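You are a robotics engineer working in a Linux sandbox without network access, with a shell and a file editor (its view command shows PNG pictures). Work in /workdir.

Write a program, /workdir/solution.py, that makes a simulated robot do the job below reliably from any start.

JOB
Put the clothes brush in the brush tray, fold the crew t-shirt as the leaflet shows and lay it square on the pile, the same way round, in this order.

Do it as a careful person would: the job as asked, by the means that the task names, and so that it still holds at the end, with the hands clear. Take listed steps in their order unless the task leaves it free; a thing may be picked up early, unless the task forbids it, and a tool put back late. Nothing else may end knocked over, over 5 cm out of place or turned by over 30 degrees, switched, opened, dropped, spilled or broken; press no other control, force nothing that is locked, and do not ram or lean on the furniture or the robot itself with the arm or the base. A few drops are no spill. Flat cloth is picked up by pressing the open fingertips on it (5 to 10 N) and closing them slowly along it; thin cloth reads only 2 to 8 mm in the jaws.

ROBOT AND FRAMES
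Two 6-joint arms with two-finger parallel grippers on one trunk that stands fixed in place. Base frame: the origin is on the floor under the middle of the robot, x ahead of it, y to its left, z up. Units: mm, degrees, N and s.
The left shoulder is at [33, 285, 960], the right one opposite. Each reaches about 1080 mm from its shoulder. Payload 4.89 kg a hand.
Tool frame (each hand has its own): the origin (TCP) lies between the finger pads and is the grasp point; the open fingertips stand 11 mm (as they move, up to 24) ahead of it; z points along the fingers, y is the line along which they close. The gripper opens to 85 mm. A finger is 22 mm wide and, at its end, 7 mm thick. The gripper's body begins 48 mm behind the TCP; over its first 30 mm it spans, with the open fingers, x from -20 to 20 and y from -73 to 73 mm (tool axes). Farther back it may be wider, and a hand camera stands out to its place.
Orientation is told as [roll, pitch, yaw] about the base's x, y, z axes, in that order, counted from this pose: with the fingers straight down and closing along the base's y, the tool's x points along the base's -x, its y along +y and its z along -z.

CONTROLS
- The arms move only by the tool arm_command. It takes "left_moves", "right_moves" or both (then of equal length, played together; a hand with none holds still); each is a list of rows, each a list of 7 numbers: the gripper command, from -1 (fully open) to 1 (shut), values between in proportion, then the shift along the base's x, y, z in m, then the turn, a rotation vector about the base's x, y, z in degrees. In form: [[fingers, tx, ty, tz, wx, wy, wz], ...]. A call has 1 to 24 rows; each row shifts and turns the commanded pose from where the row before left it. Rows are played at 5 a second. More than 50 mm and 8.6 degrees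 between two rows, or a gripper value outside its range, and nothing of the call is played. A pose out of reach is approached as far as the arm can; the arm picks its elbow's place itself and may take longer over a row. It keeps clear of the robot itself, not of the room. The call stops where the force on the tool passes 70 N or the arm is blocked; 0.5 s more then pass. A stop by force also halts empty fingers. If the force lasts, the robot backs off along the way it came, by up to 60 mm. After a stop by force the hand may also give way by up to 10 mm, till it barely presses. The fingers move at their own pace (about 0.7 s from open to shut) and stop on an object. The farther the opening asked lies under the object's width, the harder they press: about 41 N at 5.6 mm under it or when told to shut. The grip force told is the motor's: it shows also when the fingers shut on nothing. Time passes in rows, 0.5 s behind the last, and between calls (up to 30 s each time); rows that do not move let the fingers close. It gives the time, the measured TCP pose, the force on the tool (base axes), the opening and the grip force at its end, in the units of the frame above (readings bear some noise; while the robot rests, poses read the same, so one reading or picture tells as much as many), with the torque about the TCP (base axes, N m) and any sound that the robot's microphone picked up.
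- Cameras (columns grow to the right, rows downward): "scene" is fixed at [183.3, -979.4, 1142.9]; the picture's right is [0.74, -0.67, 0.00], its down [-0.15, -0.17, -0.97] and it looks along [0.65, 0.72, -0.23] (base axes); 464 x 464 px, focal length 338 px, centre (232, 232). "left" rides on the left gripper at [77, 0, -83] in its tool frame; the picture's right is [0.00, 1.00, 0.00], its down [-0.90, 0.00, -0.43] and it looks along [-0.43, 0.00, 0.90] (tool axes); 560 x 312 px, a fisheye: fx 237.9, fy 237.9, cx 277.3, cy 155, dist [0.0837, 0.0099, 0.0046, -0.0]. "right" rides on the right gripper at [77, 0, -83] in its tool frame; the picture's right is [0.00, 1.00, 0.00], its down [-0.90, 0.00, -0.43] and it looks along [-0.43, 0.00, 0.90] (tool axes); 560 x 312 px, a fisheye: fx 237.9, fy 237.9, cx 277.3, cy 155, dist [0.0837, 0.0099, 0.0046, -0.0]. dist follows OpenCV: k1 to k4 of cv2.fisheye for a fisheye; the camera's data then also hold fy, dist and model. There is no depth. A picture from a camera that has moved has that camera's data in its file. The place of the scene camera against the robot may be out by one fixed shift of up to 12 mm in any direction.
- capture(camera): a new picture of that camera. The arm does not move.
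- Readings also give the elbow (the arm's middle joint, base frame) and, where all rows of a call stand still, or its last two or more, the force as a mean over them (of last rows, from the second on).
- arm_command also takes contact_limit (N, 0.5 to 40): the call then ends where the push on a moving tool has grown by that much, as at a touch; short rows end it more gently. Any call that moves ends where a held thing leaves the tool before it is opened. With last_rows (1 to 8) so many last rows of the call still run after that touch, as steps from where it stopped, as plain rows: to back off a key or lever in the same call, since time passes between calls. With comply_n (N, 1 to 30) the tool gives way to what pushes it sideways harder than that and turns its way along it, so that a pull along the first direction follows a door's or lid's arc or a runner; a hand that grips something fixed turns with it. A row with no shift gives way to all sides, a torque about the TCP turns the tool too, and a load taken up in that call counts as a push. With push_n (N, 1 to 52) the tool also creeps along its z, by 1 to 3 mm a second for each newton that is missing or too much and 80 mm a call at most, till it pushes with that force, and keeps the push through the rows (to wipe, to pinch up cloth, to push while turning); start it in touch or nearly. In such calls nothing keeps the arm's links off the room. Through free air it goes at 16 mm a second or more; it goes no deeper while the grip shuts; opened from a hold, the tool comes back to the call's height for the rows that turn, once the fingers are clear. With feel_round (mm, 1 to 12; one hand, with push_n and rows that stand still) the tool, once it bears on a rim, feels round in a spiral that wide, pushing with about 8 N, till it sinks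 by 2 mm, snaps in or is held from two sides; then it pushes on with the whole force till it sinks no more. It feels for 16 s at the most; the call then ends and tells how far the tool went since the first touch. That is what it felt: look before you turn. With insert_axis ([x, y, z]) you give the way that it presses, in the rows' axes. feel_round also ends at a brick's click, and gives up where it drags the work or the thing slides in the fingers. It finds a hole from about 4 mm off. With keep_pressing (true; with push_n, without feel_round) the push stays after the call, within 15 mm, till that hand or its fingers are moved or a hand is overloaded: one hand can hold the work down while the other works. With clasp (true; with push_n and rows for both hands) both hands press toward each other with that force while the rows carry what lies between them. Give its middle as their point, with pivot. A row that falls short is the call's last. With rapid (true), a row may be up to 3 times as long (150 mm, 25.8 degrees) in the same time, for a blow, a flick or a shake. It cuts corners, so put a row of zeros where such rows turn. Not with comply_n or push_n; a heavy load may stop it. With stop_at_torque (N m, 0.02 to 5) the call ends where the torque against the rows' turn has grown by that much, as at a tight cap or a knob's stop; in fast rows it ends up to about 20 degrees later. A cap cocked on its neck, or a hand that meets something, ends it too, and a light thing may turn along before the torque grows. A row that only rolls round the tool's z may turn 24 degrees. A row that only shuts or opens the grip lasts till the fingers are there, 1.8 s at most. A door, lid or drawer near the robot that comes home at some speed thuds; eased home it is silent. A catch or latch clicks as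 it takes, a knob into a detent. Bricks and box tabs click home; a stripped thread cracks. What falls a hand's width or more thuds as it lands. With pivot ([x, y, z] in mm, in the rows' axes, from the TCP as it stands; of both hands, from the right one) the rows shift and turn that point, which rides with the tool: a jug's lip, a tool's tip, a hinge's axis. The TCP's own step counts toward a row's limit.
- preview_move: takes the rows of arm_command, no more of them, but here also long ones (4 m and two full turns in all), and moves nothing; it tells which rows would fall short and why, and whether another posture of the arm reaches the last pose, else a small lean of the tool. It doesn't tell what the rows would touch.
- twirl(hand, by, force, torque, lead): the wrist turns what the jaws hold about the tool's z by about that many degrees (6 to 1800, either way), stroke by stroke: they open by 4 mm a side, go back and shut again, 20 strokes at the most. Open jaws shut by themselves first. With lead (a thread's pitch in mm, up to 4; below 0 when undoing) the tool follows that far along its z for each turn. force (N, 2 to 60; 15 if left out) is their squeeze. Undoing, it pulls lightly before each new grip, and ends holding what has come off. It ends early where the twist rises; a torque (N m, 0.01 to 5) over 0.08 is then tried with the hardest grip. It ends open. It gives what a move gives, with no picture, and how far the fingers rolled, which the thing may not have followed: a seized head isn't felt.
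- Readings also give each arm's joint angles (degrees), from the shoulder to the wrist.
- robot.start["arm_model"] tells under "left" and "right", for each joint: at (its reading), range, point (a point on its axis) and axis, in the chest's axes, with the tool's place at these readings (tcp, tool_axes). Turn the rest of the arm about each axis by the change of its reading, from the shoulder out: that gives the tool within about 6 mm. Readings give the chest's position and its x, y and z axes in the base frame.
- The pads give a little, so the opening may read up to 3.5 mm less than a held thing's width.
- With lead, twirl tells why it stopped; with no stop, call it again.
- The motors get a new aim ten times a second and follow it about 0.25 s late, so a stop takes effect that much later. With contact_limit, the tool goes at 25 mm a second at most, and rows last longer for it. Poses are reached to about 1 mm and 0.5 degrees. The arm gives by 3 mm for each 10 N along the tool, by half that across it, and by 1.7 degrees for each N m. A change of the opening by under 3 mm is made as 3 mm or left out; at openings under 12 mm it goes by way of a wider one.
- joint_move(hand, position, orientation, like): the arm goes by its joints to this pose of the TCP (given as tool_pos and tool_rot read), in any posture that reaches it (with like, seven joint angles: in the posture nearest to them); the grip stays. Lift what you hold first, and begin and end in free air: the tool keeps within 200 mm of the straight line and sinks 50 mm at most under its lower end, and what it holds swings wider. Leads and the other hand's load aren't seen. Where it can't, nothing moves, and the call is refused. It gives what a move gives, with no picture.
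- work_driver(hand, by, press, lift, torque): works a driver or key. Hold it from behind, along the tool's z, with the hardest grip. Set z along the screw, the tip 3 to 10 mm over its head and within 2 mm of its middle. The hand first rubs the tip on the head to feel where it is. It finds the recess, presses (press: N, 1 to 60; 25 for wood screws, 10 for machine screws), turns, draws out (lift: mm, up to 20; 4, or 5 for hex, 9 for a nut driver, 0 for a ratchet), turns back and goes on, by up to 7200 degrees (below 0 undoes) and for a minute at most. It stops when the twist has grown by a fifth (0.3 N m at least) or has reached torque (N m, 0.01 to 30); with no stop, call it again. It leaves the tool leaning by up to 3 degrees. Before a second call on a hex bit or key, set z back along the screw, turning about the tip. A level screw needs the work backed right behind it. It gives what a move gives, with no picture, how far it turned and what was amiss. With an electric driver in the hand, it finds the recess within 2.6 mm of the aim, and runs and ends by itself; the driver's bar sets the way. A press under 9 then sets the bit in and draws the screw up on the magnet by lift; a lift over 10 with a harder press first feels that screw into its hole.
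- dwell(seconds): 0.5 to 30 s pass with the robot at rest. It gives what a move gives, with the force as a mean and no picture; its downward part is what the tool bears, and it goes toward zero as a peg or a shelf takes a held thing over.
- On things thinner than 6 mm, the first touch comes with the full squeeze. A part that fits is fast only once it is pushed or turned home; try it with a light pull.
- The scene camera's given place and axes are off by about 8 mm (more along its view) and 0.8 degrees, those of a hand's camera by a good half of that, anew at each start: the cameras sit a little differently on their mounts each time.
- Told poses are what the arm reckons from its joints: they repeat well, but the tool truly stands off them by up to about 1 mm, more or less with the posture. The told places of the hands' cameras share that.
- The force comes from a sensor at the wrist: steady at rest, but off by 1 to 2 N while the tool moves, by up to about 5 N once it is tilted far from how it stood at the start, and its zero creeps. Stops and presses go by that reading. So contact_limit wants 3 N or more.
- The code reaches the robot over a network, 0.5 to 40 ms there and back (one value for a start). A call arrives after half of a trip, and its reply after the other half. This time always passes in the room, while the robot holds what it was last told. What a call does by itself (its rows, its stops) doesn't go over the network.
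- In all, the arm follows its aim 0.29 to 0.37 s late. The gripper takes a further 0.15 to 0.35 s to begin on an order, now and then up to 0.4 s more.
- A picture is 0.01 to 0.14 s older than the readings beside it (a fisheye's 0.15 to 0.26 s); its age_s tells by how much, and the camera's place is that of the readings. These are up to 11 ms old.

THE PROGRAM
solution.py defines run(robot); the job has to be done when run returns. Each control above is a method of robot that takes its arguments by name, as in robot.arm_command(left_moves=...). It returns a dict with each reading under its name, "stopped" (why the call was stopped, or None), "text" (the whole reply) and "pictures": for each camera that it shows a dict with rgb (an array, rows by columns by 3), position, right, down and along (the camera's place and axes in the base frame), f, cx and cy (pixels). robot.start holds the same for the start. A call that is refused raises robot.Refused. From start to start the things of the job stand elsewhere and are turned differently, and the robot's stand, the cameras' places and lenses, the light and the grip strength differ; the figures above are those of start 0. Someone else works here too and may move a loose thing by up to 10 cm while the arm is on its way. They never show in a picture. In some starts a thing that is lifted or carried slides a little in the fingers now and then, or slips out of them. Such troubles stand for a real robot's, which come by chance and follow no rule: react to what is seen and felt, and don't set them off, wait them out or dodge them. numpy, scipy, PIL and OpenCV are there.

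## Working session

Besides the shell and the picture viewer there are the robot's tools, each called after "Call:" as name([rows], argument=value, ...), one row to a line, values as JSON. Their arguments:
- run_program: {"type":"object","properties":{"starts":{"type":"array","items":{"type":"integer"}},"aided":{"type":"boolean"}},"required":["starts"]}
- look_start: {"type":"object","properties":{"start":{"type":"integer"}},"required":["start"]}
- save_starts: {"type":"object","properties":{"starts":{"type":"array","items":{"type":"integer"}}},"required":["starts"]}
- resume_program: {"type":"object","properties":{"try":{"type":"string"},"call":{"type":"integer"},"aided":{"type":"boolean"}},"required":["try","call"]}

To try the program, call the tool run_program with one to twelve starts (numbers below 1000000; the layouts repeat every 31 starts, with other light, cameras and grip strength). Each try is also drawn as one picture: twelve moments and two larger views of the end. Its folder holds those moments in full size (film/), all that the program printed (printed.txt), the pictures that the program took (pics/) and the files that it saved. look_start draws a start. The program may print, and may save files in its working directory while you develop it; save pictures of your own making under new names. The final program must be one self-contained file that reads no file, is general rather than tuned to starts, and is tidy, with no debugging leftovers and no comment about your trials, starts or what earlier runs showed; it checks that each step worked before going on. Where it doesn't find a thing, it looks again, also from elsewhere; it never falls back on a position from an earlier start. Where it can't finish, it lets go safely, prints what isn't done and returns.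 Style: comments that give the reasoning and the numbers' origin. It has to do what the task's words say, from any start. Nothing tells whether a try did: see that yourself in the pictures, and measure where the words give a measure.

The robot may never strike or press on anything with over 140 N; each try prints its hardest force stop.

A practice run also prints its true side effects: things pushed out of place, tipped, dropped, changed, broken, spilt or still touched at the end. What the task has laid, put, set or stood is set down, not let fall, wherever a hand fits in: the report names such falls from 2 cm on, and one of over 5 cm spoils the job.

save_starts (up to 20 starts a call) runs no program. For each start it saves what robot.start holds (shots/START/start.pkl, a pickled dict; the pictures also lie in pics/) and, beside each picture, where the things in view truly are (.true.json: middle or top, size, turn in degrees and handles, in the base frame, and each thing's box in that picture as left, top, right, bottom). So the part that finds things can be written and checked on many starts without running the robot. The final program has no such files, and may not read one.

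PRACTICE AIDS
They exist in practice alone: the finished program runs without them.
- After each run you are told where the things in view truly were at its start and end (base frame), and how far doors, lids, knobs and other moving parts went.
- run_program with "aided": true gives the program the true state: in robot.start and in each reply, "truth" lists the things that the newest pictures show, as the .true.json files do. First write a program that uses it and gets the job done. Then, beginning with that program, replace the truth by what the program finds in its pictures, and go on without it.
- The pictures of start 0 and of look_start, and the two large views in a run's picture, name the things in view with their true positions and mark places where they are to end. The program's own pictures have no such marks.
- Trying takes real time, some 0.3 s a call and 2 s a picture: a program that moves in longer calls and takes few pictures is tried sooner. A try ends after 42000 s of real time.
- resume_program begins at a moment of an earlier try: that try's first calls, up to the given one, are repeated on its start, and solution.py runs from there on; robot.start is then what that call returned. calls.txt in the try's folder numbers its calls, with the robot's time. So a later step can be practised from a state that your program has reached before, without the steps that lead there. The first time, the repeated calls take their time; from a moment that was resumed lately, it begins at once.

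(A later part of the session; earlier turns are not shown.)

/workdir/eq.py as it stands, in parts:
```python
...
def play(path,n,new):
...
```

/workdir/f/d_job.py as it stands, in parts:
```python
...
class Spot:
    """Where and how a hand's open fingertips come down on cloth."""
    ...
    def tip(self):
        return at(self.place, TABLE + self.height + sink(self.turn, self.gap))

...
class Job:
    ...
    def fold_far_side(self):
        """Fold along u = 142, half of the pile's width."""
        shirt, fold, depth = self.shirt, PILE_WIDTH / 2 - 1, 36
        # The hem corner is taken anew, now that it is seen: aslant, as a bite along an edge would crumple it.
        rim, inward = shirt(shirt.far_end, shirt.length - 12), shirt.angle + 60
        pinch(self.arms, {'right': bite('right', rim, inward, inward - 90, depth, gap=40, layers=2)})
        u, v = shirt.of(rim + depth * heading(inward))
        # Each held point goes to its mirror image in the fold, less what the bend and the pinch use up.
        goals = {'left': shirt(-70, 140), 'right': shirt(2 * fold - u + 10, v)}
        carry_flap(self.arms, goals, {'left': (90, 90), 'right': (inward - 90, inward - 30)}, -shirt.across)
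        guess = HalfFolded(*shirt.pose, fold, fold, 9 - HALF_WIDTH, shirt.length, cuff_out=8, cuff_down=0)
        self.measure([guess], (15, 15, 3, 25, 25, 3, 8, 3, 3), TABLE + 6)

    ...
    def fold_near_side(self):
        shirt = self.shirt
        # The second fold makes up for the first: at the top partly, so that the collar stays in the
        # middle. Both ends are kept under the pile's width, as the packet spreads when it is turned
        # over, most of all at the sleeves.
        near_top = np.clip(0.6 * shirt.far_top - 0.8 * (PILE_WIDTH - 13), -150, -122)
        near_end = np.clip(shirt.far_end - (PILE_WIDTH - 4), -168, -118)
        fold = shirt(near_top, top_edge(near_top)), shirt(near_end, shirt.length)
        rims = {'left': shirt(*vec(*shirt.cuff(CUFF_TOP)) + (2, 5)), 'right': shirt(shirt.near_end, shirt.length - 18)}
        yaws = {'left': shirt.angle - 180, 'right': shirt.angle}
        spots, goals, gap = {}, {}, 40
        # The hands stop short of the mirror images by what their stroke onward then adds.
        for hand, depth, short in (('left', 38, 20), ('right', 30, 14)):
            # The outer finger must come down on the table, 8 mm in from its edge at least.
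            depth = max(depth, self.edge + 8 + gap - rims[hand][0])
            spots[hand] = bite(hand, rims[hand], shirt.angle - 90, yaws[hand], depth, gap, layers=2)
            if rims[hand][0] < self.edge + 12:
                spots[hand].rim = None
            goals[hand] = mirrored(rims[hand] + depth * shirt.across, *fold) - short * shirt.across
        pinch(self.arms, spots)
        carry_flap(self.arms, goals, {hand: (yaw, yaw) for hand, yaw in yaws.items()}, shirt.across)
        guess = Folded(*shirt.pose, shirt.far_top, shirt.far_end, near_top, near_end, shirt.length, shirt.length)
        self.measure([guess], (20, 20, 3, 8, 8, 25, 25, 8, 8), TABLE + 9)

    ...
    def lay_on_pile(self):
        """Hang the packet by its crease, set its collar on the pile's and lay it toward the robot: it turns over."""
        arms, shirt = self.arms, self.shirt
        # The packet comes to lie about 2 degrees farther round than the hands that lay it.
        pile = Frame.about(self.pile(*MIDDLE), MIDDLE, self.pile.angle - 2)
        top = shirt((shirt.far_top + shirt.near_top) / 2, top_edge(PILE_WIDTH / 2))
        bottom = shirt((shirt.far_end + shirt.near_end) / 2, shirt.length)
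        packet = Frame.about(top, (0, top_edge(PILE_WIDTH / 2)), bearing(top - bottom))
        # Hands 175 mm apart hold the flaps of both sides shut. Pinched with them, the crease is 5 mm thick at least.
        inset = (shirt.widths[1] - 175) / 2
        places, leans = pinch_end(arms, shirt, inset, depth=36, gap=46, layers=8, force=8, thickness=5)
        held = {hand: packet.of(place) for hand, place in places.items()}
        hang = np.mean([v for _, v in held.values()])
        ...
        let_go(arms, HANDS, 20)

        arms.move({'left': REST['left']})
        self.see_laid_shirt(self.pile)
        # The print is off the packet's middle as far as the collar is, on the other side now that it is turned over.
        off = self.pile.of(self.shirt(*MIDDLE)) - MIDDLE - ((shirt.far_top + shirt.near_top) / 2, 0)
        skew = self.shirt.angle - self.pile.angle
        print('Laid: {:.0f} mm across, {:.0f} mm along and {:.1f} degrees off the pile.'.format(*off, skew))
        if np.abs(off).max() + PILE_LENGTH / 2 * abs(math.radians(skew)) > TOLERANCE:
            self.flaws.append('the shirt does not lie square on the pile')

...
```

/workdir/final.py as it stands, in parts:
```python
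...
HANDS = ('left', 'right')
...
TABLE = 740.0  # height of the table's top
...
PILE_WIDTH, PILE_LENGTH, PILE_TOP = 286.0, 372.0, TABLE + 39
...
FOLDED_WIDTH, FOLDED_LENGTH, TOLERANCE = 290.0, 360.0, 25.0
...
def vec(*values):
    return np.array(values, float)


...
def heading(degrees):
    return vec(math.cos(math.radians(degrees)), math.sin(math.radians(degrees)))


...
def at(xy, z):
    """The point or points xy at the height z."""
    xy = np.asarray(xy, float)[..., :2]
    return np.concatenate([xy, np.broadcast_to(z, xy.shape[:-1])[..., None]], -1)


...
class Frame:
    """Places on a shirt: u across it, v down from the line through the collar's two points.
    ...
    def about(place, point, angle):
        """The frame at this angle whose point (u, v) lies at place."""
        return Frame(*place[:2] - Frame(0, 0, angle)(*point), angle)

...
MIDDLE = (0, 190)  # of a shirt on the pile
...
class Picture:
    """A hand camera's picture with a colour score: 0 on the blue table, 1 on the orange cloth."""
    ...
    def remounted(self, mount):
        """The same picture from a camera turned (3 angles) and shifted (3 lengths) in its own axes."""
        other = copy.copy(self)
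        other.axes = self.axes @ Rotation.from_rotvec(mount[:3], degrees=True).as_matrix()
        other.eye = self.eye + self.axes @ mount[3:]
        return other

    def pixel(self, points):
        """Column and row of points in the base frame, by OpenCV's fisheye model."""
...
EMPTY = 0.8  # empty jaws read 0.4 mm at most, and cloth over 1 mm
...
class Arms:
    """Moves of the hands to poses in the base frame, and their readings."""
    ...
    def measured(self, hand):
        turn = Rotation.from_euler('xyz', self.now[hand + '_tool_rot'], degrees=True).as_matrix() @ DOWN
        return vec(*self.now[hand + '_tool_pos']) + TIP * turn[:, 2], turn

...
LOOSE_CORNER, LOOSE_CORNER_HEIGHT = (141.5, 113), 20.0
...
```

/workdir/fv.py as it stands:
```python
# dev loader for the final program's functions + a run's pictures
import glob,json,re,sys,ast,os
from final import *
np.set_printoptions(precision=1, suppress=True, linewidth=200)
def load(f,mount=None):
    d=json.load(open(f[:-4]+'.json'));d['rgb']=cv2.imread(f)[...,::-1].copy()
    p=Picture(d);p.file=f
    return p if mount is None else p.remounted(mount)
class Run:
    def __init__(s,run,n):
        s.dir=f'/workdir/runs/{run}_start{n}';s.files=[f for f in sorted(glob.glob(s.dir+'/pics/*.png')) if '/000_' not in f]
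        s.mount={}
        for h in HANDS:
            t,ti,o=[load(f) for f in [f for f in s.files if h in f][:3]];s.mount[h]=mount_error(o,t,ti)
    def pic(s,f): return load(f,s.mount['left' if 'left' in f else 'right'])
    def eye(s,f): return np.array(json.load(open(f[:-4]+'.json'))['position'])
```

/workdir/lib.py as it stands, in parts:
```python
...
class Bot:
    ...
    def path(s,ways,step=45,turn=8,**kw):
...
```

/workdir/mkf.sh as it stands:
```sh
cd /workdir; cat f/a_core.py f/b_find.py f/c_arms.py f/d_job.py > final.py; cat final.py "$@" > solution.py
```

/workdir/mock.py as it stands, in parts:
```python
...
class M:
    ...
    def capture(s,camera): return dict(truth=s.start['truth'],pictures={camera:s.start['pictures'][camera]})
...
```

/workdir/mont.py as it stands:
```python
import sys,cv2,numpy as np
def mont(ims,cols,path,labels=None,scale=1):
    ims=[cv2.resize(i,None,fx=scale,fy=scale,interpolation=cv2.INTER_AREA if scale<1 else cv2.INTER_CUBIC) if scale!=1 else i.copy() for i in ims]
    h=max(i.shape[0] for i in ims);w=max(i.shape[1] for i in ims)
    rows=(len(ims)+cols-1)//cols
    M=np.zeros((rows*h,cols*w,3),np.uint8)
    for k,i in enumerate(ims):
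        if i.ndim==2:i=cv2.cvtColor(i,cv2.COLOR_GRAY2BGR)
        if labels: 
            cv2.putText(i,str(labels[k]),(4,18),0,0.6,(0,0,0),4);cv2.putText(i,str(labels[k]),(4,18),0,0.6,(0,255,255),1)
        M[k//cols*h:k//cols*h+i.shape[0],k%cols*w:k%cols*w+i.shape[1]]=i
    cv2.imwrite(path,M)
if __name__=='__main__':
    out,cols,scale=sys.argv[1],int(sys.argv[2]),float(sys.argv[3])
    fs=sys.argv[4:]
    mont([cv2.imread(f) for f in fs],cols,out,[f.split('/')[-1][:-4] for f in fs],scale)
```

```bash
cd /workdir; python3 - <<'E'
from fv import *
from mont import mont
R=Run('030','3029');fs=[f for f in R.files if 'scene' not in f]
k=[i for i in range(len(fs)-1) if 'left' in fs[i] and 'right' in fs[i+1] and abs(R.eye(fs[i])[2]-1080)<8][0]
ims=[]
neck=Frame(1051.7,109.6,1.2);c=neck(*LOOSE_CORNER)
for f in fs[k:k+2]+[fs[4],fs[5]]:
    P=R.pic(f);im=cv2.imread(f);p=P.pixel(at(c,TABLE+28))
    S=6;x0,y0=int(p[0])-55,int(p[1])-55
    im=cv2.copyMakeBorder(im,60,60,60,60,cv2.BORDER_CONSTANT)
    a=cv2.resize(im[y0+60:y0+170,x0+60:x0+170],None,fx=S,fy=S,interpolation=cv2.INTER_CUBIC)
    a=np.uint8(np.clip(a*1.3,0,255))
    for dy in(-20,0,20):
      for z,col in((28,(0,255,0)),(0,(255,255,0))):
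        q=(P.pixel(at(c+(0,dy),TABLE+z))-(x0,y0)+.5)*S;cv2.circle(a,tuple(q.astype(int)),3,col,-1)
    ims.append(a)
mont(ims,2,'v/a.png',[os.path.basename(f) for f in fs[k:k+2]+[fs[4],fs[5]]])
E
python3 -c "
import json
for x in json.load(open('/workdir/shots/0/pics/000_right.true.json'))['things']: print(x)"
```

```text
{'name': 'clothes brush', 'centre': [821.0, -484.0, 796.0], 'size': [42.0, 130.0, 33.0], 'yaw': -78.0, 'tilt': 0, 'foot_top_z': [779.0, 812.0], 'box': [134, 195, 162, 228]}
{'name': 'crew tray', 'top': [726.0, 347.0, 744.0], 'size': [89.0, 174.0], 'yaw': 8.0}
{'name': 'orange crew t-shirt', 'centre': [845.0, 15.0, 749.0], 'corners': [[871.0, -317.0, 742.0], [1051.0, 138.0, 742.0], [805.0, 370.0, 742.0], [650.0, -110.0, 742.0]], 'top_z': 811.0, 'own_corners': [[927.0, -86.0, 775.0], [772.0, 81.0, 765.0], [892.0, -300.0, 741.0], [832.0, 367.0, 741.0]], 'lies_open': 0.5, 'neck': [1032.0, 58.0, 742.0], 'box': [240, 132, 501, 277]}
{'name': 'brush tray', 'centre': [726.0, 347.0, 751.0], 'size': [95.0, 180.0, 22.0], 'yaw': 8.0, 'tilt': 0, 'foot_top_z': [740.0, 762.0], 'box': [476, 145, 537, 192]}
```

View /workdir/v/a.png

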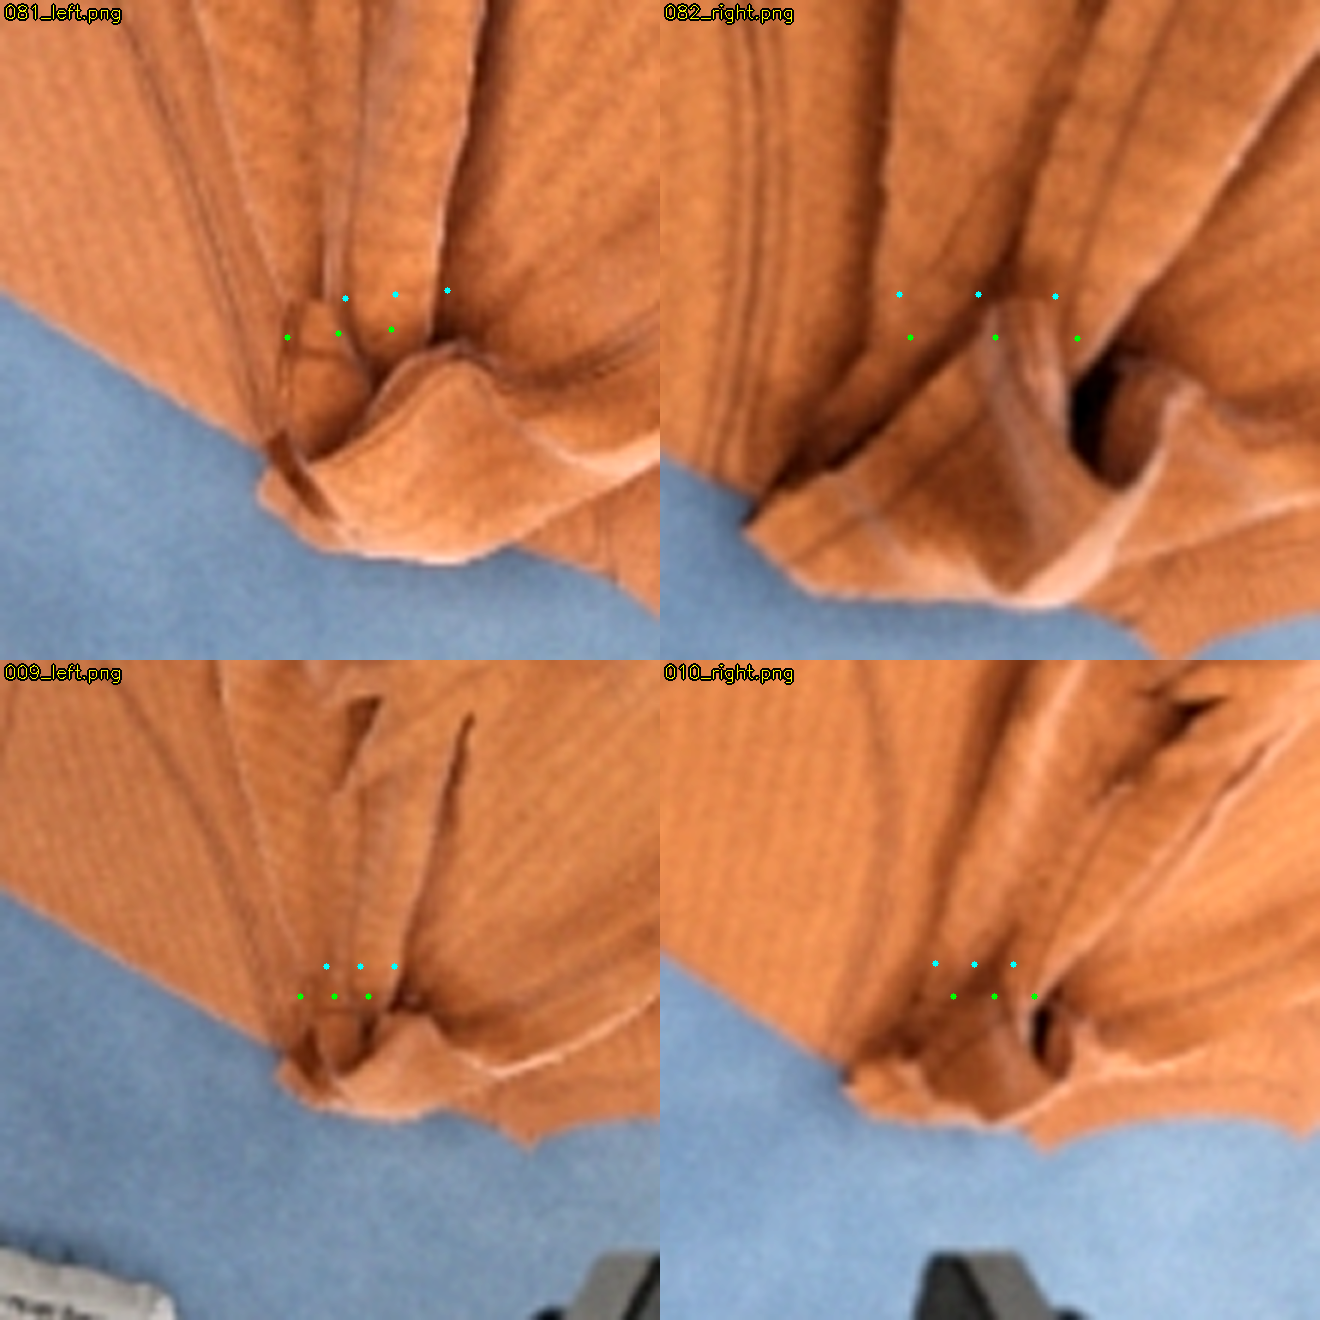

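```bash
cd /workdir; python3 - <<'E'
from fv import *
from mont import mont
ims=[]
for f in ['030_start3020/pics/164_right.png','027_start2021/pics/172_right.png','030_start3030/pics/164_right.png','030_start3032/pics/'+[os.path.basename(x) for x in sorted(glob.glob('runs/030_start3032/pics/*right.png')) if json.load(open(x[:-4]+'.json'))['position'][2]<870][-2]]:
    im=cv2.imread('runs/'+f)[90:270,200:380]
    ims.append(np.uint8(np.clip(cv2.resize(im,None,fx=3.8,fy=3.8,interpolation=cv2.INTER_CUBIC)*1.35,0,255)))
mont(ims,2,'v/a.png',['3020','2021','3030','3032'])
E
```

```text
(no output)
```

View /workdir/v/a.png

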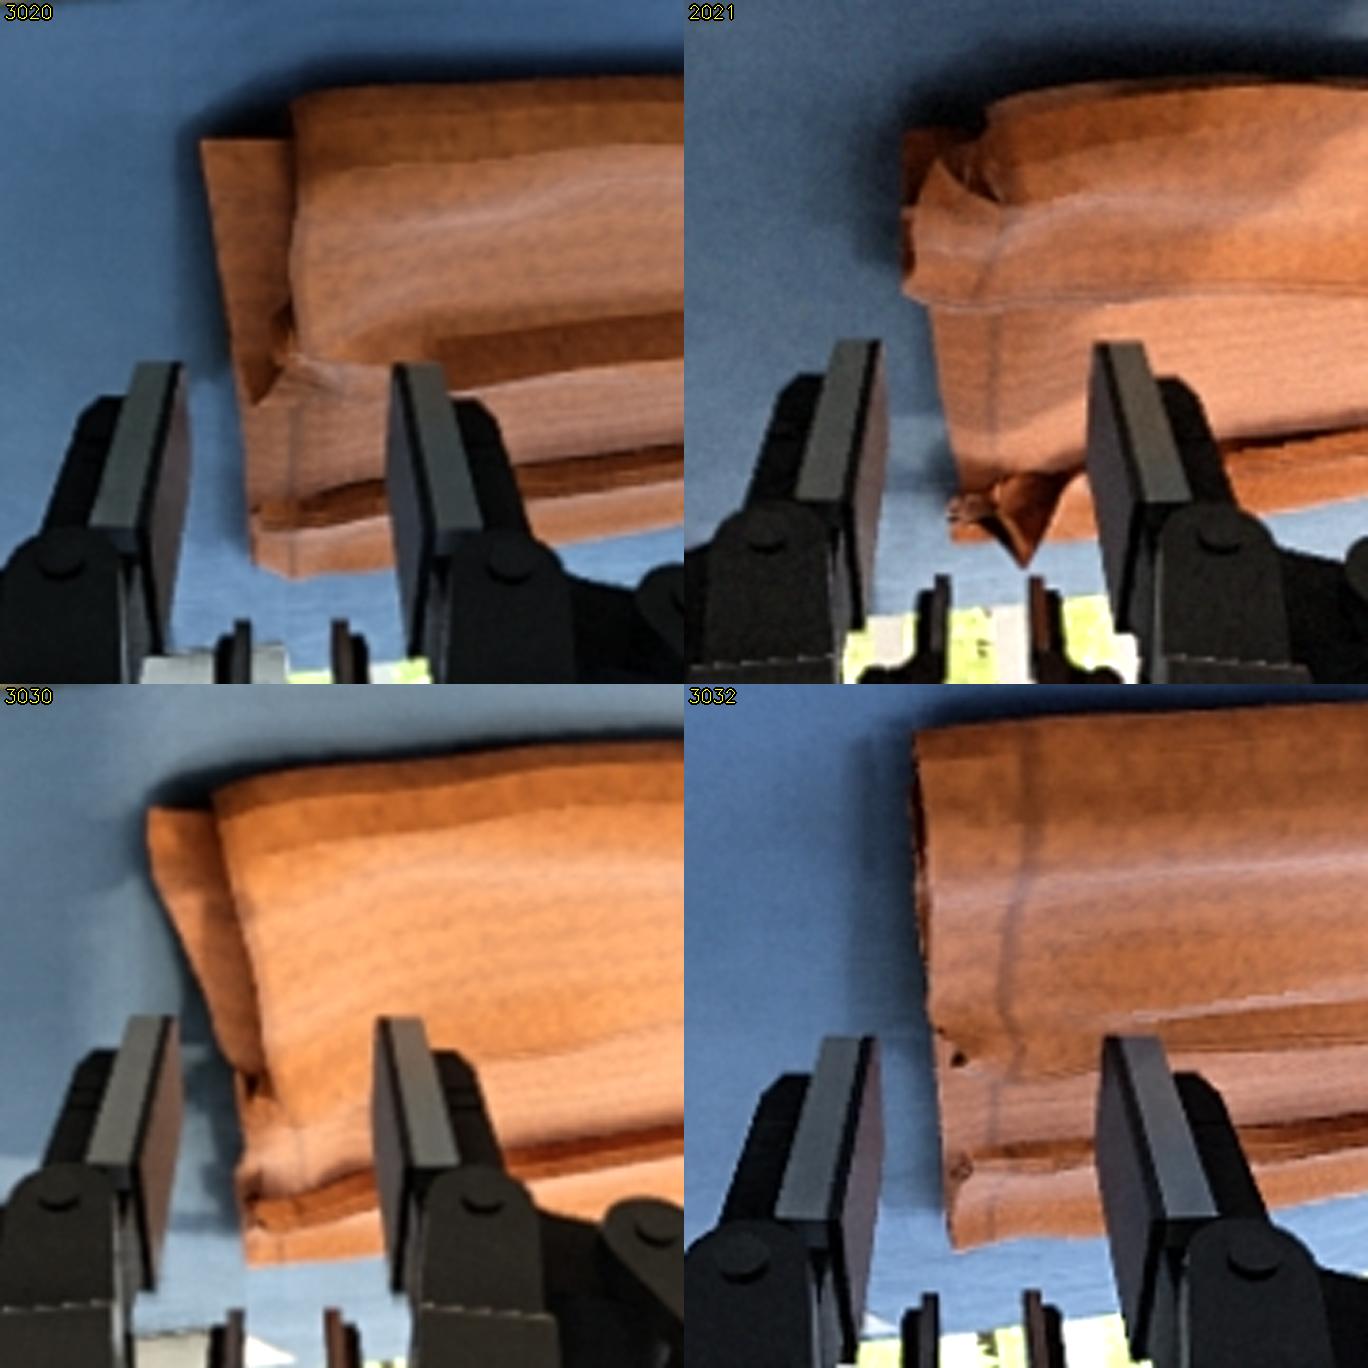

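```bash
cd /workdir; python3 - <<'E'
p='f/d_job.py'; s=open(p).read()
def rep(a,b):
    global s
    assert s.count(a)==1,a
    s=s.replace(a,b)
rep("goals = {'left': shirt(-70, 140),","goals = {'left': shirt(-77, 140),")
rep("0.8 * (PILE_WIDTH - 13), -150, -122)","0.8 * (PILE_WIDTH - 17), -150, -120)")
rep("""        # The packet comes to lie about 2 degrees farther round than the hands that lay it.
        pile = Frame.about(self.pile(*MIDDLE), MIDDLE, self.pile.angle - 2)""",
"""        # The packet comes to lie about a degree farther round than the hands that lay it.
        pile = Frame.about(self.pile(*MIDDLE), MIDDLE, self.pile.angle - 1)""")
rep("""        if np.abs(off).max() + PILE_LENGTH / 2 * abs(math.radians(skew)) > TOLERANCE:""",
"""        if max(np.abs(off) + vec(PILE_LENGTH, PILE_WIDTH) / 2 * abs(math.radians(skew))) > TOLERANCE:""")
open(p,'w').write(s)
E
cat > x31.py <<'E'


# ---- dev: experiment 031
import os, re
N = int(re.findall(r'start(\d+)', os.getcwd())[-1])
# start: (deeper x, lower z, keep tilt, hem depth)
V = {3106: (7, 0, 0, 36), 3113: (13, 0, 0, 24), 3127: (0, 6, 0, 36), 3123: (10, 3, 0, 36), 3110: (6, 0, 0, 24),
     3102: (6, 4, 0, 36), 3015: (10, 0, 0, 24), 3137: (7, 6, 0, 24), 3144: (0, 0, 1, 36), 3125: (5, 0, 0, 36),
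     3109: (5, 3, 0, 24), 3158: (0, 0, 0, 36)}[N]
def log(*a):
    with open('log.txt', 'a') as f: print(*a, file=f)
EXTRA = [0]
_pinch = pinch
def pinch(arms, spots, thickness=EMPTY):
    s = spots.get('right')
    if s and s.force == 0:
        place = s.place + V[0] * heading(1)
        turn = leaning('right', at(place, TABLE + 28), 1.3, 20.3, least=25)
        spots = {**spots, 'right': replace(s, place=place, height=s.height - V[1], turn=turn)}
        EXTRA[0] = (math.degrees(math.acos(-turn[2, 2])) - 25) * V[2]
        log('variant', V, 'tilt', math.degrees(math.acos(-turn[2, 2])))
    _pinch(arms, spots, thickness)
    log('pinch', arms.now['t'], {h: arms.gap(h) for h in spots}, {h: (arms.measured(h)[0] - arms.tip(h)).round(1) for h in spots})
_leaning = leaning
def leaning(hand, tip, yaw, toward=None, least=0):
    if hand == 'right' and yaw == -30 and EXTRA[0]:
        return _leaning(hand, tip, yaw, -30, int(EXTRA[0]))
    return _leaning(hand, tip, yaw, toward, least)
_pinch_end = pinch_end
def pinch_end(arms, shirt, inset, depth, gap, layers, force=Spot.force, thickness=EMPTY):
    if layers == 4:
        depth, gap = V[3], V[3] + 6
    return _pinch_end(arms, shirt, inset, depth, gap, layers, force, thickness)
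_carry = carry
def carry(arms, *ways, **options):
    _carry(arms, *ways, **options)
    log('carry', arms.now['t'], [arms.gap(h) for h in HANDS])
_picture = Arms.picture
def picture(self, hand):
    r = self.robot.capture(camera=hand)
    for t in r.get('truth', {}).get('things', []) if isinstance(r.get('truth'), dict) else r.get('truth', []):
        if 'shirt' in t['name']: log('truth', t)
    return Picture(r['pictures'][hand]).remounted(self.mount[hand])
Arms.picture = picture
E
sh mkf.sh x31.py; cat m31.py | head -50; python3 -c "
for n in (3106,3113,3127,3123,3110,3102,3015,3137,3144,3125,3109,3158): print(n,n%31)"; grep -h "truth" -m2 runs/026_start*/log.txt | head -3; grep -n "truth" x2*.py dev*.py 2>/dev/null | head
```

```text
import sys
sys.argv=['x']
exec(open('eq.py').read().split("if __name__")[0].replace("np.zeros(len(pts))+2","(np.array([10,25,36,49.]) if len(pts)==4 else np.zeros(len(pts))+2)"))
for n in (2604,2703,2906,3008):
    a,b=play('/tmp/before.py',n,1),play('/workdir/solution.py',n,1)
    print(n,len(a.track),len(b.track),max(np.abs(x[1]-y[1]).max() for x,y in zip(a.track,b.track)))
exec(open('/workdir/eq.py').read().split("if __name__")[0].replace("open('mock.py')","open('/workdir/mock.py')"))
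b=play('/workdir/solution.py',2604,1);print(len(b.track),b.l['t'])
3106 6
3113 13
3127 27
3123 23
3110 10
3102 2
3015 8
3137 6
3144 13
3125 25
3109 9
3158 27
   truth {'name': 'clothes brush', 'centre': [821.0, -484.0, 796.0], 'size': [42.0, 130.0, 33.0], 'yaw': -78.0, 'tilt': 0, 'foot_top_z': [779.0, 812.0]}
   truth {'name': 'clothes brush', 'centre': [693.0, 186.0, 756.0], 'size': [42.0, 130.0, 33.0], 'yaw': -90.0, 'tilt': 0, 'foot_top_z': [740.0, 773.0]}
   truth {'name': 'clothes brush', 'centre': [838.0, -384.0, 796.0], 'size': [42.0, 130.0, 33.0], 'yaw': -85.0, 'tilt': 0, 'foot_top_z': [779.0, 812.0]}
x28.py:93:    r = self.arms.robot.capture(camera='scene'); t = r.get('truth', [])
x28.py:96:        log('truth', {k: v for k, v in each.items() if k != 'box'})
dev.py:9:def truth(r):
dev.py:10:    t = r.get('truth', [])
dev.py:15:def logtruth(arms, only=None):
dev.py:16:    for t in truth(arms.shot):
dev.py:18:        log('   truth', {k: v for k, v in t.items() if k not in ('box',)})
dev.py:20:    arms.shot = arms.robot.capture(camera='scene'); logtruth(arms, 'orange crew t-shirt')
```

```bash
cd /workdir; cat eq.py | head -40; mkdir -p /tmp/start3144 && cd /tmp/start3144 && rm -f log.txt && PYTHONPATH=/workdir timeout 500 python3 /workdir/m30.py 2>&1 | tail -8; tail -5 log.txt
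```

```text
# compare the motions of the run-026 program and the final one, with the finders stubbed
import sys
args=sys.argv[1:];sys.argv=sys.argv[:1]
exec(open('mock.py').read())
import types,io,contextlib
class Rec(M):
    def __init__(s,n): super().__init__(n); s.track=[]
    def arm_command(s,**k):
        r=super().arm_command(**k); r['stopped']=None
        for h in HANDS:
            if s.l[h+'_finger_gap']<3: r[h+'_finger_gap']=s.l[h+'_finger_gap']=s.shut
        s.track.append((s.step,np.r_[r['left_tool_pos'],r['left_tool_rot'],r['left_finger_gap'],r['right_tool_pos'],r['right_tool_rot'],r['right_finger_gap']],len(k.get('left_moves') or k.get('right_moves'))));return r
def play(path,n,new):
    d=f'/tmp/mock/x_start{n}';os.makedirs(d,exist_ok=True);os.chdir(d)
    G={};exec(compile(open(path).read(),path,'exec'),G)
    r=Rec(n);r.shut=6.;T={t['name']:t for t in r.start['truth']}
    c=T['orange crew t-shirt']['centre'];dx,dy=round(c[0]-845),round(c[1]-15);b=T['clothes brush']['centre']
    F,vec=G['Frame'],G['vec'];pile=F.about(vec(b[0]+14,b[1]-12),(0,181),(-10,0,13)[n%3])
    G['find_pile']=lambda *a:pile;G['fit_pile']=lambda p,g:g
    G['find_heap']=lambda *a:np.array([[650+dx,-310+dy],[1052+dx,100+dy],[815+dx,370+dy]],float)
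    G['find_neck']=lambda *a:F(1051+dx,59+dy,1.3);G['edge_offsets']=lambda pic,pts,*a:np.zeros(len(pts))+2;G['chest']=lambda *a:None
    G['Arms'].picture=lambda s,h:None
    G['mount_error']=lambda *a:np.zeros(6);G['find_table']=lambda p:(600.+dx,650.+dy)
    tray=types.SimpleNamespace(centre=vec(725+dx,345+dy),angle=97.,size=vec(180,95));G['find_tray']=lambda *a:types.SimpleNamespace(**vars(job.tray or tray))
    st={'top':vec(b[0],b[1],812),'a':12.}
    G['find_brush']=lambda *a:(st['top'].copy(),st['a']);G['Job'].free_spot=lambda s,p:vec(700,-100)
    old=G['Job'].set_brush_down
    def sbd(s,hand,spot,angle,*a):
        old(s,hand,spot,angle,*a);st['top']=vec(*spot[:2],775);st['a']=angle
    G['Job'].set_brush_down=sbd
    job=G['Job'](r)
    if new:
        G['fit_outline']=lambda pics,g,*a,**k:(g,1);G['find_chest']=lambda p,pa,g,z:g
        steps=[job.survey,job.stow_brush,job.park_tray,lambda:(job.take_from_heap(),job.spread()),job.fold_far_side,job.push_away,job.fold_near_side,job.draw_near,job.fold_hem,job.bring_pile,job.lay_on_pile,job.return_pile,job.return_tray,job.leave]
    else:
        G['fit_outline']=lambda pics,o,g,*a,**k:(np.array(g,float),None,np.zeros(3));G['find_chest']=lambda p,pa,g,z:(g,1)
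        for k in('fit_stack','scene','logtruth','log'):G[k]=lambda *a:None
        G['Job'].inspect=lambda s:None;G['V'].update(sweep=45,slant=60,cuff=-70,toe=0);P={}
        def ch(f):
            def g():P['p']=f(P['p'])
Traceback (most recent call last):
  File "/workdir/m30.py", line 3, in <module>
    exec(open('eq.py').read().split("if __name__")[0].replace("np.zeros(len(pts))+2","(np.array([10,25,36,49.]) if len(pts)==4 else np.zeros(len(pts))+2)").replace("return r\nif","return r\nif"))
         ~~~~^^^^^^^^^
FileNotFoundError: [Errno 2] No such file or directory: 'eq.py'tail: cannot open 'log.txt' for reading: No such file or directory
```

```bash
cd /workdir; cat > mk.py <<'E'
# mk.py starts... : mock dry run of solution.py
import sys
ns=[int(a) for a in sys.argv[1:]];sys.argv=['x']
exec(open('/workdir/eq.py').read().split("if __name__")[0].replace("open('mock.py')","open('/workdir/mock.py')").replace("np.zeros(len(pts))+2","(np.array([10,25,36,49.]) if len(pts)==4 else np.zeros(len(pts))+2)"))
for n in ns:
    b=play('/workdir/solution.py',n,1);print(n,len(b.track),b.l['t'])
E
timeout 500 python3 mk.py 3144 3123 2>&1 | tail; head -5 /tmp/mock/x_start3123/log.txt /tmp/mock/x_start3144/log.txt
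```

```text
Folded: 272 mm wide at the collar, 277 at the crease, 360 long.
!!REACH left [1009.  -18. 1155.] 814
Laid: -6 mm across, 0 mm along and 0.0 degrees off the pile.
3144 167 258.5
!!REACH right [ 956.   56. 1005.] 817
Folded: 272 mm wide at the collar, 277 at the crease, 360 long.
Laid: -6 mm across, 0 mm along and 0.0 degrees off the pile.
3123 167 258.7
==> /tmp/mock/x_start3123/log.txt <==
variant (10, 3, 0, 36) tilt 58.99999999999999
pinch 78.8 {'left': 6.0, 'right': 6.0} {'left': array([-0. , -0.1, -0. ]), 'right': array([0. , 0.1, 0.1])}
carry 83.2 [6.0, 6.0]
carry 84.9 [6.0, 6.0]
carry 88.2 [6.0, 6.0]

==> /tmp/mock/x_start3144/log.txt <==
variant (0, 0, 1, 36) tilt 41.0
pinch 78.6 {'left': 6.0, 'right': 6.0} {'left': array([-0., -0., -0.]), 'right': array([0.1, 0.1, 0. ])}
carry 82.8 [6.0, 6.0]
carry 84.5 [6.0, 6.0]
carry 87.8 [6.0, 6.0]
```

Call:
run_program(starts=[3106,3113,3127,3123,3110,3102,3015,3137,3144,3125,3109,3158], aided=true)

```text
start 3106: the program ran to its end; ended at 311 s after 199 calls; force stops 0; side effects: none; picture: runs/031_start3106/film.png
truly, at the start (base frame, mm): clothes brush middle [890.0, -364.0, 796.0], turned -67.0 degrees; crew tray top [753.0, 386.0, 744.0], turned -7.0 degrees; orange crew t-shirt middle [895.0, 165.0, 749.0], its own corners (two of the hem, then the upper outer ends) [[977.0, 64.0, 775.0], [822.0, 231.0, 765.0], [942.0, -150.0, 741.0], [882.0, 517.0, 741.0]], the middle of its top edge [1082.0, 208.0, 742.0], 50% lying open; brush tray middle [753.0, 386.0, 751.0], turned -7.0 degrees
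truly, at the end (base frame, mm): clothes brush middle [725.0, 378.0, 760.0], turned 173.0 degrees; crew tray top [750.0, 388.0, 744.0], turned -7.0 degrees; orange crew t-shirt middle [892.0, -379.0, 793.0], its own corners (two of the hem, then the upper outer ends) [[970.0, -224.0, 782.0], [1032.0, -400.0, 781.0], [983.0, -354.0, 785.0], [986.0, -362.0, 797.0]], the middle of its top edge [1075.0, -322.0, 781.0], 31% lying open; brush tray middle [750.0, 388.0, 751.0], turned -7.0 degrees
Folded: 293 mm wide at the collar, 282 at the crease, 358 long.
Laid: -2 mm across, -18 mm along and 3.0 degrees off the pile.
Not done: the shirt does not lie square on the pile.

start 3113: the program ran to its end; ended at 337 s after 209 calls; force stops 0; side effects: none; picture: runs/031_start3113/film.png
truly, at the start (base frame, mm): clothes brush middle [910.0, -349.0, 796.0], turned -76.0 degrees; crew tray top [736.0, 390.0, 744.0], turned -1.0 degrees; orange crew t-shirt middle [895.0, 165.0, 749.0], its own corners (two of the hem, then the upper outer ends) [[977.0, 64.0, 775.0], [822.0, 231.0, 765.0], [942.0, -150.0, 741.0], [882.0, 517.0, 741.0]], the middle of its top edge [1082.0, 208.0, 742.0], 50% lying open; brush tray middle [736.0, 390.0, 751.0], turned -1.0 degrees; folded crew t-shirt middle [922.0, -361.0, 769.0], turned -87.0 degrees; folded crew t-shirt middle [926.0, -354.0, 749.0], turned -90.0 degrees
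truly, at the end (base frame, mm): clothes brush middle [738.0, 381.0, 760.0], turned -179.0 degrees; crew tray top [737.0, 391.0, 744.0], turned 0.0 degrees; orange crew t-shirt middle [894.0, -363.0, 796.0], its own corners (two of the hem, then the upper outer ends) [[977.0, -278.0, 781.0], [993.0, -451.0, 781.0], [964.0, -337.0, 781.0], [1004.0, -379.0, 789.0]], the middle of its top edge [1089.0, -356.0, 781.0], 30% lying open; brush tray middle [737.0, 391.0, 751.0], turned 0.0 degrees
Folded: 273 mm wide at the collar, 288 at the crease, 366 long.
Laid: -6 mm across, -18 mm along and 1.0 degrees off the pile.
Not done: the shirt's far shoulder is not seen to lie smooth.

start 3127: the program ran to its end; ended at 305 s after 199 calls; force stops 0; side effects: none; picture: runs/031_start3127/film.png
truly, at the start (base frame, mm): clothes brush middle [882.0, -360.0, 796.0], turned -85.0 degrees; crew tray top [720.0, 358.0, 744.0], turned 3.0 degrees; orange crew t-shirt middle [895.0, 165.0, 749.0], its own corners (two of the hem, then the upper outer ends) [[977.0, 64.0, 775.0], [822.0, 231.0, 765.0], [942.0, -150.0, 741.0], [882.0, 517.0, 741.0]], the middle of its top edge [1082.0, 208.0, 742.0], 50% lying open; brush tray middle [720.0, 358.0, 751.0], turned 3.0 degrees; folded crew t-shirt middle [892.0, -374.0, 769.0], turned -95.0 degrees; folded crew t-shirt middle [897.0, -376.0, 749.0], turned -98.0 degrees
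truly, at the end (base frame, mm): clothes brush middle [745.0, 342.0, 760.0], turned -178.0 degrees; crew tray top [721.0, 357.0, 744.0], turned 2.0 degrees; orange crew t-shirt middle [870.0, -374.0, 792.0], its own corners (two of the hem, then the upper outer ends) [[1003.0, -307.0, 783.0], [1010.0, -473.0, 783.0], [935.0, -344.0, 788.0], [971.0, -384.0, 790.0]], the middle of its top edge [1059.0, -388.0, 781.0], 30% lying open; brush tray middle [721.0, 357.0, 751.0], turned 2.0 degrees
Folded: 292 mm wide at the collar, 293 at the crease, 360 long.
Laid: -4 mm across, -8 mm along and 0.0 degrees off the pile.
Done.

start 3123: the program ran to its end; ended at 301 s after 196 calls; force stops 0; side effects: none; picture: runs/031_start3123/film.png
truly, at the start (base frame, mm): clothes brush middle [876.0, -315.0, 796.0], turned -75.0 degrees; crew tray top [746.0, 529.0, 744.0], turned -17.0 degrees; orange crew t-shirt middle [895.0, 215.0, 749.0], its own corners (two of the hem, then the upper outer ends) [[977.0, 114.0, 775.0], [822.0, 281.0, 765.0], [942.0, -100.0, 741.0], [883.0, 567.0, 741.0]], the middle of its top edge [1082.0, 258.0, 742.0], 50% lying open; brush tray middle [746.0, 529.0, 751.0], turned -17.0 degrees
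truly, at the end (base frame, mm): clothes brush middle [744.0, 523.0, 760.0], turned 164.0 degrees; crew tray top [746.0, 533.0, 744.0], turned -17.0 degrees; orange crew t-shirt middle [869.0, -334.0, 793.0], its own corners (two of the hem, then the upper outer ends) [[1005.0, -211.0, 786.0], [1028.0, -395.0, 781.0], [929.0, -287.0, 788.0], [952.0, -361.0, 798.0]], the middle of its top edge [1053.0, -314.0, 781.0], 30% lying open; brush tray middle [746.0, 533.0, 751.0], turned -17.0 degrees; tile leaflet middle [700.0, -932.0, 873.0], turned 0.0 degrees
Folded: 282 mm wide at the collar, 288 at the crease, 355 long.
Laid: -5 mm across, -6 mm along and 1.0 degrees off the pile.
Done.

start 3110: the program ran to its end; ended at 309 s after 204 calls; force stops 0; side effects: none; picture: runs/031_start3110/film.png
truly, at the start (base frame, mm): clothes brush middle [876.0, -371.0, 796.0], turned -83.0 degrees; crew tray top [755.0, 383.0, 744.0], turned -20.0 degrees; orange crew t-shirt middle [895.0, 115.0, 749.0], its own corners (two of the hem, then the upper outer ends) [[977.0, 14.0, 775.0], [822.0, 181.0, 765.0], [942.0, -200.0, 741.0], [882.0, 467.0, 741.0]], the middle of its top edge [1082.0, 158.0, 742.0], 50% lying open; brush tray middle [755.0, 383.0, 751.0], turned -20.0 degrees
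truly, at the end (base frame, mm): clothes brush middle [748.0, 377.0, 760.0], turned 161.0 degrees; crew tray top [753.0, 388.0, 744.0], turned -20.0 degrees; orange crew t-shirt middle [855.0, -383.0, 795.0], its own corners (two of the hem, then the upper outer ends) [[980.0, -261.0, 783.0], [950.0, -529.0, 789.0], [942.0, -409.0, 781.0], [955.0, -400.0, 781.0]], the middle of its top edge [1049.0, -400.0, 781.0], 31% lying open; brush tray middle [753.0, 388.0, 751.0], turned -20.0 degrees
Folded: 285 mm wide at the collar, 283 at the crease, 357 long.
Laid: -1 mm across, -16 mm along and 1.0 degrees off the pile.
Done.

start 3102: the program ran to its end; ended at 317 s after 206 calls; force stops 0; side effects: none; picture: runs/031_start3102/film.png
truly, at the start (base frame, mm): clothes brush middle [843.0, -310.0, 796.0], turned -86.0 degrees; crew tray top [677.0, 456.0, 744.0], turned -1.0 degrees; orange crew t-shirt middle [845.0, 215.0, 749.0], its own corners (two of the hem, then the upper outer ends) [[927.0, 114.0, 775.0], [772.0, 281.0, 765.0], [892.0, -100.0, 741.0], [833.0, 567.0, 741.0]], the middle of its top edge [1032.0, 258.0, 742.0], 50% lying open; brush tray middle [677.0, 456.0, 751.0], turned -1.0 degrees
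truly, at the end (base frame, mm): clothes brush middle [677.0, 454.0, 760.0], turned -179.0 degrees; crew tray top [675.0, 463.0, 744.0], turned -1.0 degrees; orange crew t-shirt middle [834.0, -325.0, 791.0], its own corners (two of the hem, then the upper outer ends) [[984.0, -226.0, 784.0], [983.0, -445.0, 786.0], [889.0, -305.0, 786.0], [936.0, -347.0, 784.0]], the middle of its top edge [1017.0, -361.0, 781.0], 31% lying open; brush tray middle [675.0, 463.0, 751.0], turned -1.0 degrees; tile leaflet middle [650.0, -932.0, 873.0], turned 0.0 degrees
Folded: 280 mm wide at the collar, 290 at the crease, 357 long.
Laid: -2 mm across, -8 mm along and -3.5 degrees off the pile.
Done.

start 3015: the program ran to its end; ended at 335 s after 214 calls; force stops 0; side effects: none; picture: runs/031_start3015/film.png
truly, at the start (base frame, mm): clothes brush middle [807.0, -301.0, 796.0], turned -76.0 degrees; crew tray top [690.0, 407.0, 744.0], turned -2.0 degrees; orange crew t-shirt middle [845.0, 215.0, 749.0], its own corners (two of the hem, then the upper outer ends) [[927.0, 114.0, 775.0], [772.0, 281.0, 765.0], [892.0, -100.0, 741.0], [833.0, 567.0, 741.0]], the middle of its top edge [1032.0, 258.0, 742.0], 50% lying open; folded crew t-shirt middle [819.0, -313.0, 769.0], turned -87.0 degrees; folded crew t-shirt middle [823.0, -307.0, 749.0], turned -90.0 degrees; brush tray middle [690.0, 407.0, 751.0], turned -2.0 degrees
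truly, at the end (base frame, mm): clothes brush middle [689.0, 397.0, 760.0], turned 179.0 degrees; crew tray top [690.0, 407.0, 744.0], turned -1.0 degrees; orange crew t-shirt middle [802.0, -310.0, 794.0], its own corners (two of the hem, then the upper outer ends) [[922.0, -186.0, 788.0], [933.0, -373.0, 788.0], [869.0, -290.0, 785.0], [901.0, -317.0, 788.0]], the middle of its top edge [994.0, -296.0, 781.0], 30% lying open; brush tray middle [690.0, 407.0, 751.0], turned -1.0 degrees; tile leaflet middle [650.0, -932.0, 873.0], turned 0.0 degrees
Folded: 279 mm wide at the collar, 292 at the crease, 360 long.
Laid: -14 mm across, -18 mm along and 1.0 degrees off the pile.
Not done: the shirt's far shoulder is not seen to lie smooth.

start 3137: the program ran to its end; ended at 306 s after 200 calls; force stops 0; side effects: none; picture: runs/031_start3137/film.png
truly, at the start (base frame, mm): clothes brush middle [890.0, -364.0, 796.0], turned -67.0 degrees; crew tray top [753.0, 386.0, 744.0], turned -7.0 degrees; orange crew t-shirt middle [895.0, 165.0, 749.0], its own corners (two of the hem, then the upper outer ends) [[977.0, 64.0, 775.0], [822.0, 231.0, 765.0], [942.0, -150.0, 741.0], [882.0, 517.0, 741.0]], the middle of its top edge [1082.0, 208.0, 742.0], 50% lying open; brush tray middle [753.0, 386.0, 751.0], turned -7.0 degrees
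truly, at the end (base frame, mm): clothes brush middle [750.0, 376.0, 760.0], turned 172.0 degrees; crew tray top [752.0, 387.0, 744.0], turned -8.0 degrees; orange crew t-shirt middle [887.0, -379.0, 792.0], its own corners (two of the hem, then the upper outer ends) [[984.0, -280.0, 783.0], [1033.0, -426.0, 784.0], [952.0, -343.0, 784.0], [981.0, -362.0, 791.0]], the middle of its top edge [1072.0, -324.0, 781.0], 31% lying open; brush tray middle [752.0, 387.0, 751.0], turned -8.0 degrees
Folded: 285 mm wide at the collar, 280 at the crease, 361 long.
Laid: -0 mm across, -16 mm along and 2.5 degrees off the pile.
Done.

start 3144: the program ran to its end; ended at 304 s after 200 calls; force stops 0; side effects: none; picture: runs/031_start3144/film.png
truly, at the start (base frame, mm): clothes brush middle [910.0, -349.0, 796.0], turned -76.0 degrees; crew tray top [736.0, 390.0, 744.0], turned -1.0 degrees; orange crew t-shirt middle [895.0, 165.0, 749.0], its own corners (two of the hem, then the upper outer ends) [[977.0, 64.0, 775.0], [822.0, 231.0, 765.0], [942.0, -150.0, 741.0], [882.0, 517.0, 741.0]], the middle of its top edge [1082.0, 208.0, 742.0], 50% lying open; brush tray middle [736.0, 390.0, 751.0], turned -1.0 degrees; folded crew t-shirt middle [922.0, -361.0, 769.0], turned -87.0 degrees; folded crew t-shirt middle [926.0, -354.0, 749.0], turned -90.0 degrees
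truly, at the end (base frame, mm): clothes brush middle [726.0, 379.0, 760.0], turned 179.0 degrees; crew tray top [728.0, 393.0, 744.0], turned -1.0 degrees; orange crew t-shirt middle [907.0, -364.0, 791.0], its own corners (two of the hem, then the upper outer ends) [[1022.0, -232.0, 781.0], [1058.0, -437.0, 783.0], [985.0, -339.0, 786.0], [998.0, -376.0, 795.0]], the middle of its top edge [1093.0, -329.0, 781.0], 31% lying open; brush tray middle [728.0, 393.0, 751.0], turned -1.0 degrees
Folded: 288 mm wide at the collar, 289 at the crease, 356 long.
Laid: -3 mm across, -11 mm along and 4.0 degrees off the pile.
Done.

start 3125: the program ran to its end; ended at 319 s after 220 calls; force stops 0; side effects: none; picture: runs/031_start3125/film.png
truly, at the start (base frame, mm): clothes brush middle [842.0, -513.0, 796.0], turned -90.0 degrees; crew tray top [689.0, 237.0, 744.0], turned 5.0 degrees; orange crew t-shirt middle [845.0, 15.0, 749.0], its own corners (two of the hem, then the upper outer ends) [[927.0, -86.0, 775.0], [772.0, 81.0, 765.0], [892.0, -299.0, 741.0], [832.0, 368.0, 741.0]], the middle of its top edge [1032.0, 59.0, 742.0], 50% lying open; brush tray middle [689.0, 237.0, 751.0], turned 5.0 degrees
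truly, at the end (base frame, mm): clothes brush middle [679.0, 223.0, 760.0], turned -176.0 degrees; crew tray top [681.0, 241.0, 744.0], turned 6.0 degrees; orange crew t-shirt middle [838.0, -520.0, 791.0], its own corners (two of the hem, then the upper outer ends) [[988.0, -464.0, 785.0], [966.0, -616.0, 794.0], [909.0, -534.0, 784.0], [931.0, -552.0, 795.0]], the middle of its top edge [1024.0, -548.0, 781.0], 30% lying open
Folded: 290 mm wide at the collar, 292 at the crease, 360 long.
Laid: -14 mm across, -6 mm along and 0.5 degrees off the pile.
Done.

start 3109: the program ran to its end; ended at 322 s after 213 calls; force stops 0; side effects: none; picture: runs/031_start3109/film.png
truly, at the start (base frame, mm): clothes brush middle [833.0, -435.0, 796.0], turned -76.0 degrees; crew tray top [684.0, 375.0, 744.0], turned 11.0 degrees; orange crew t-shirt middle [845.0, 65.0, 749.0], its own corners (two of the hem, then the upper outer ends) [[927.0, -36.0, 775.0], [772.0, 131.0, 765.0], [892.0, -249.0, 741.0], [832.0, 418.0, 741.0]], the middle of its top edge [1032.0, 109.0, 742.0], 50% lying open; folded crew t-shirt middle [845.0, -447.0, 769.0], turned -87.0 degrees; folded crew t-shirt middle [848.0, -441.0, 749.0], turned -90.0 degrees; brush tray middle [684.0, 375.0, 751.0], turned 11.0 degrees
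truly, at the end (base frame, mm): clothes brush middle [688.0, 371.0, 760.0], turned -168.0 degrees; crew tray top [685.0, 380.0, 744.0], turned 11.0 degrees; orange crew t-shirt middle [824.0, -449.0, 793.0], its own corners (two of the hem, then the upper outer ends) [[962.0, -319.0, 783.0], [946.0, -550.0, 783.0], [897.0, -443.0, 797.0], [920.0, -470.0, 792.0]], the middle of its top edge [1016.0, -449.0, 781.0], 31% lying open; brush tray middle [685.0, 380.0, 751.0], turned 11.0 degrees
Folded: 267 mm wide at the collar, 288 at the crease, 359 long.
Laid: -7 mm across, -10 mm along and -3.0 degrees off the pile.
Done.

start 3158: the program ran to its end; ended at 302 s after 200 calls; force stops 0; side effects: none; picture: runs/031_start3158/film.png
truly, at the start (base frame, mm): clothes brush middle [882.0, -360.0, 796.0], turned -85.0 degrees; crew tray top [720.0, 358.0, 744.0], turned 3.0 degrees; orange crew t-shirt middle [895.0, 165.0, 749.0], its own corners (two of the hem, then the upper outer ends) [[977.0, 64.0, 775.0], [822.0, 231.0, 765.0], [942.0, -150.0, 741.0], [882.0, 517.0, 741.0]], the middle of its top edge [1082.0, 208.0, 742.0], 50% lying open; brush tray middle [720.0, 358.0, 751.0], turned 3.0 degrees
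truly, at the end (base frame, mm): clothes brush middle [721.0, 345.0, 760.0], turned -177.0 degrees; crew tray top [720.0, 358.0, 744.0], turned 3.0 degrees; orange crew t-shirt middle [874.0, -370.0, 792.0], its own corners (two of the hem, then the upper outer ends) [[1005.0, -314.0, 784.0], [1013.0, -460.0, 784.0], [947.0, -357.0, 784.0], [971.0, -390.0, 793.0]], the middle of its top edge [1064.0, -386.0, 781.0], 30% lying open; brush tray middle [720.0, 358.0, 751.0], turned 3.0 degrees
Folded: 292 mm wide at the collar, 282 at the crease, 358 long.
Laid: -6 mm across, -16 mm along and 1.0 degrees off the pile.
Done.
```

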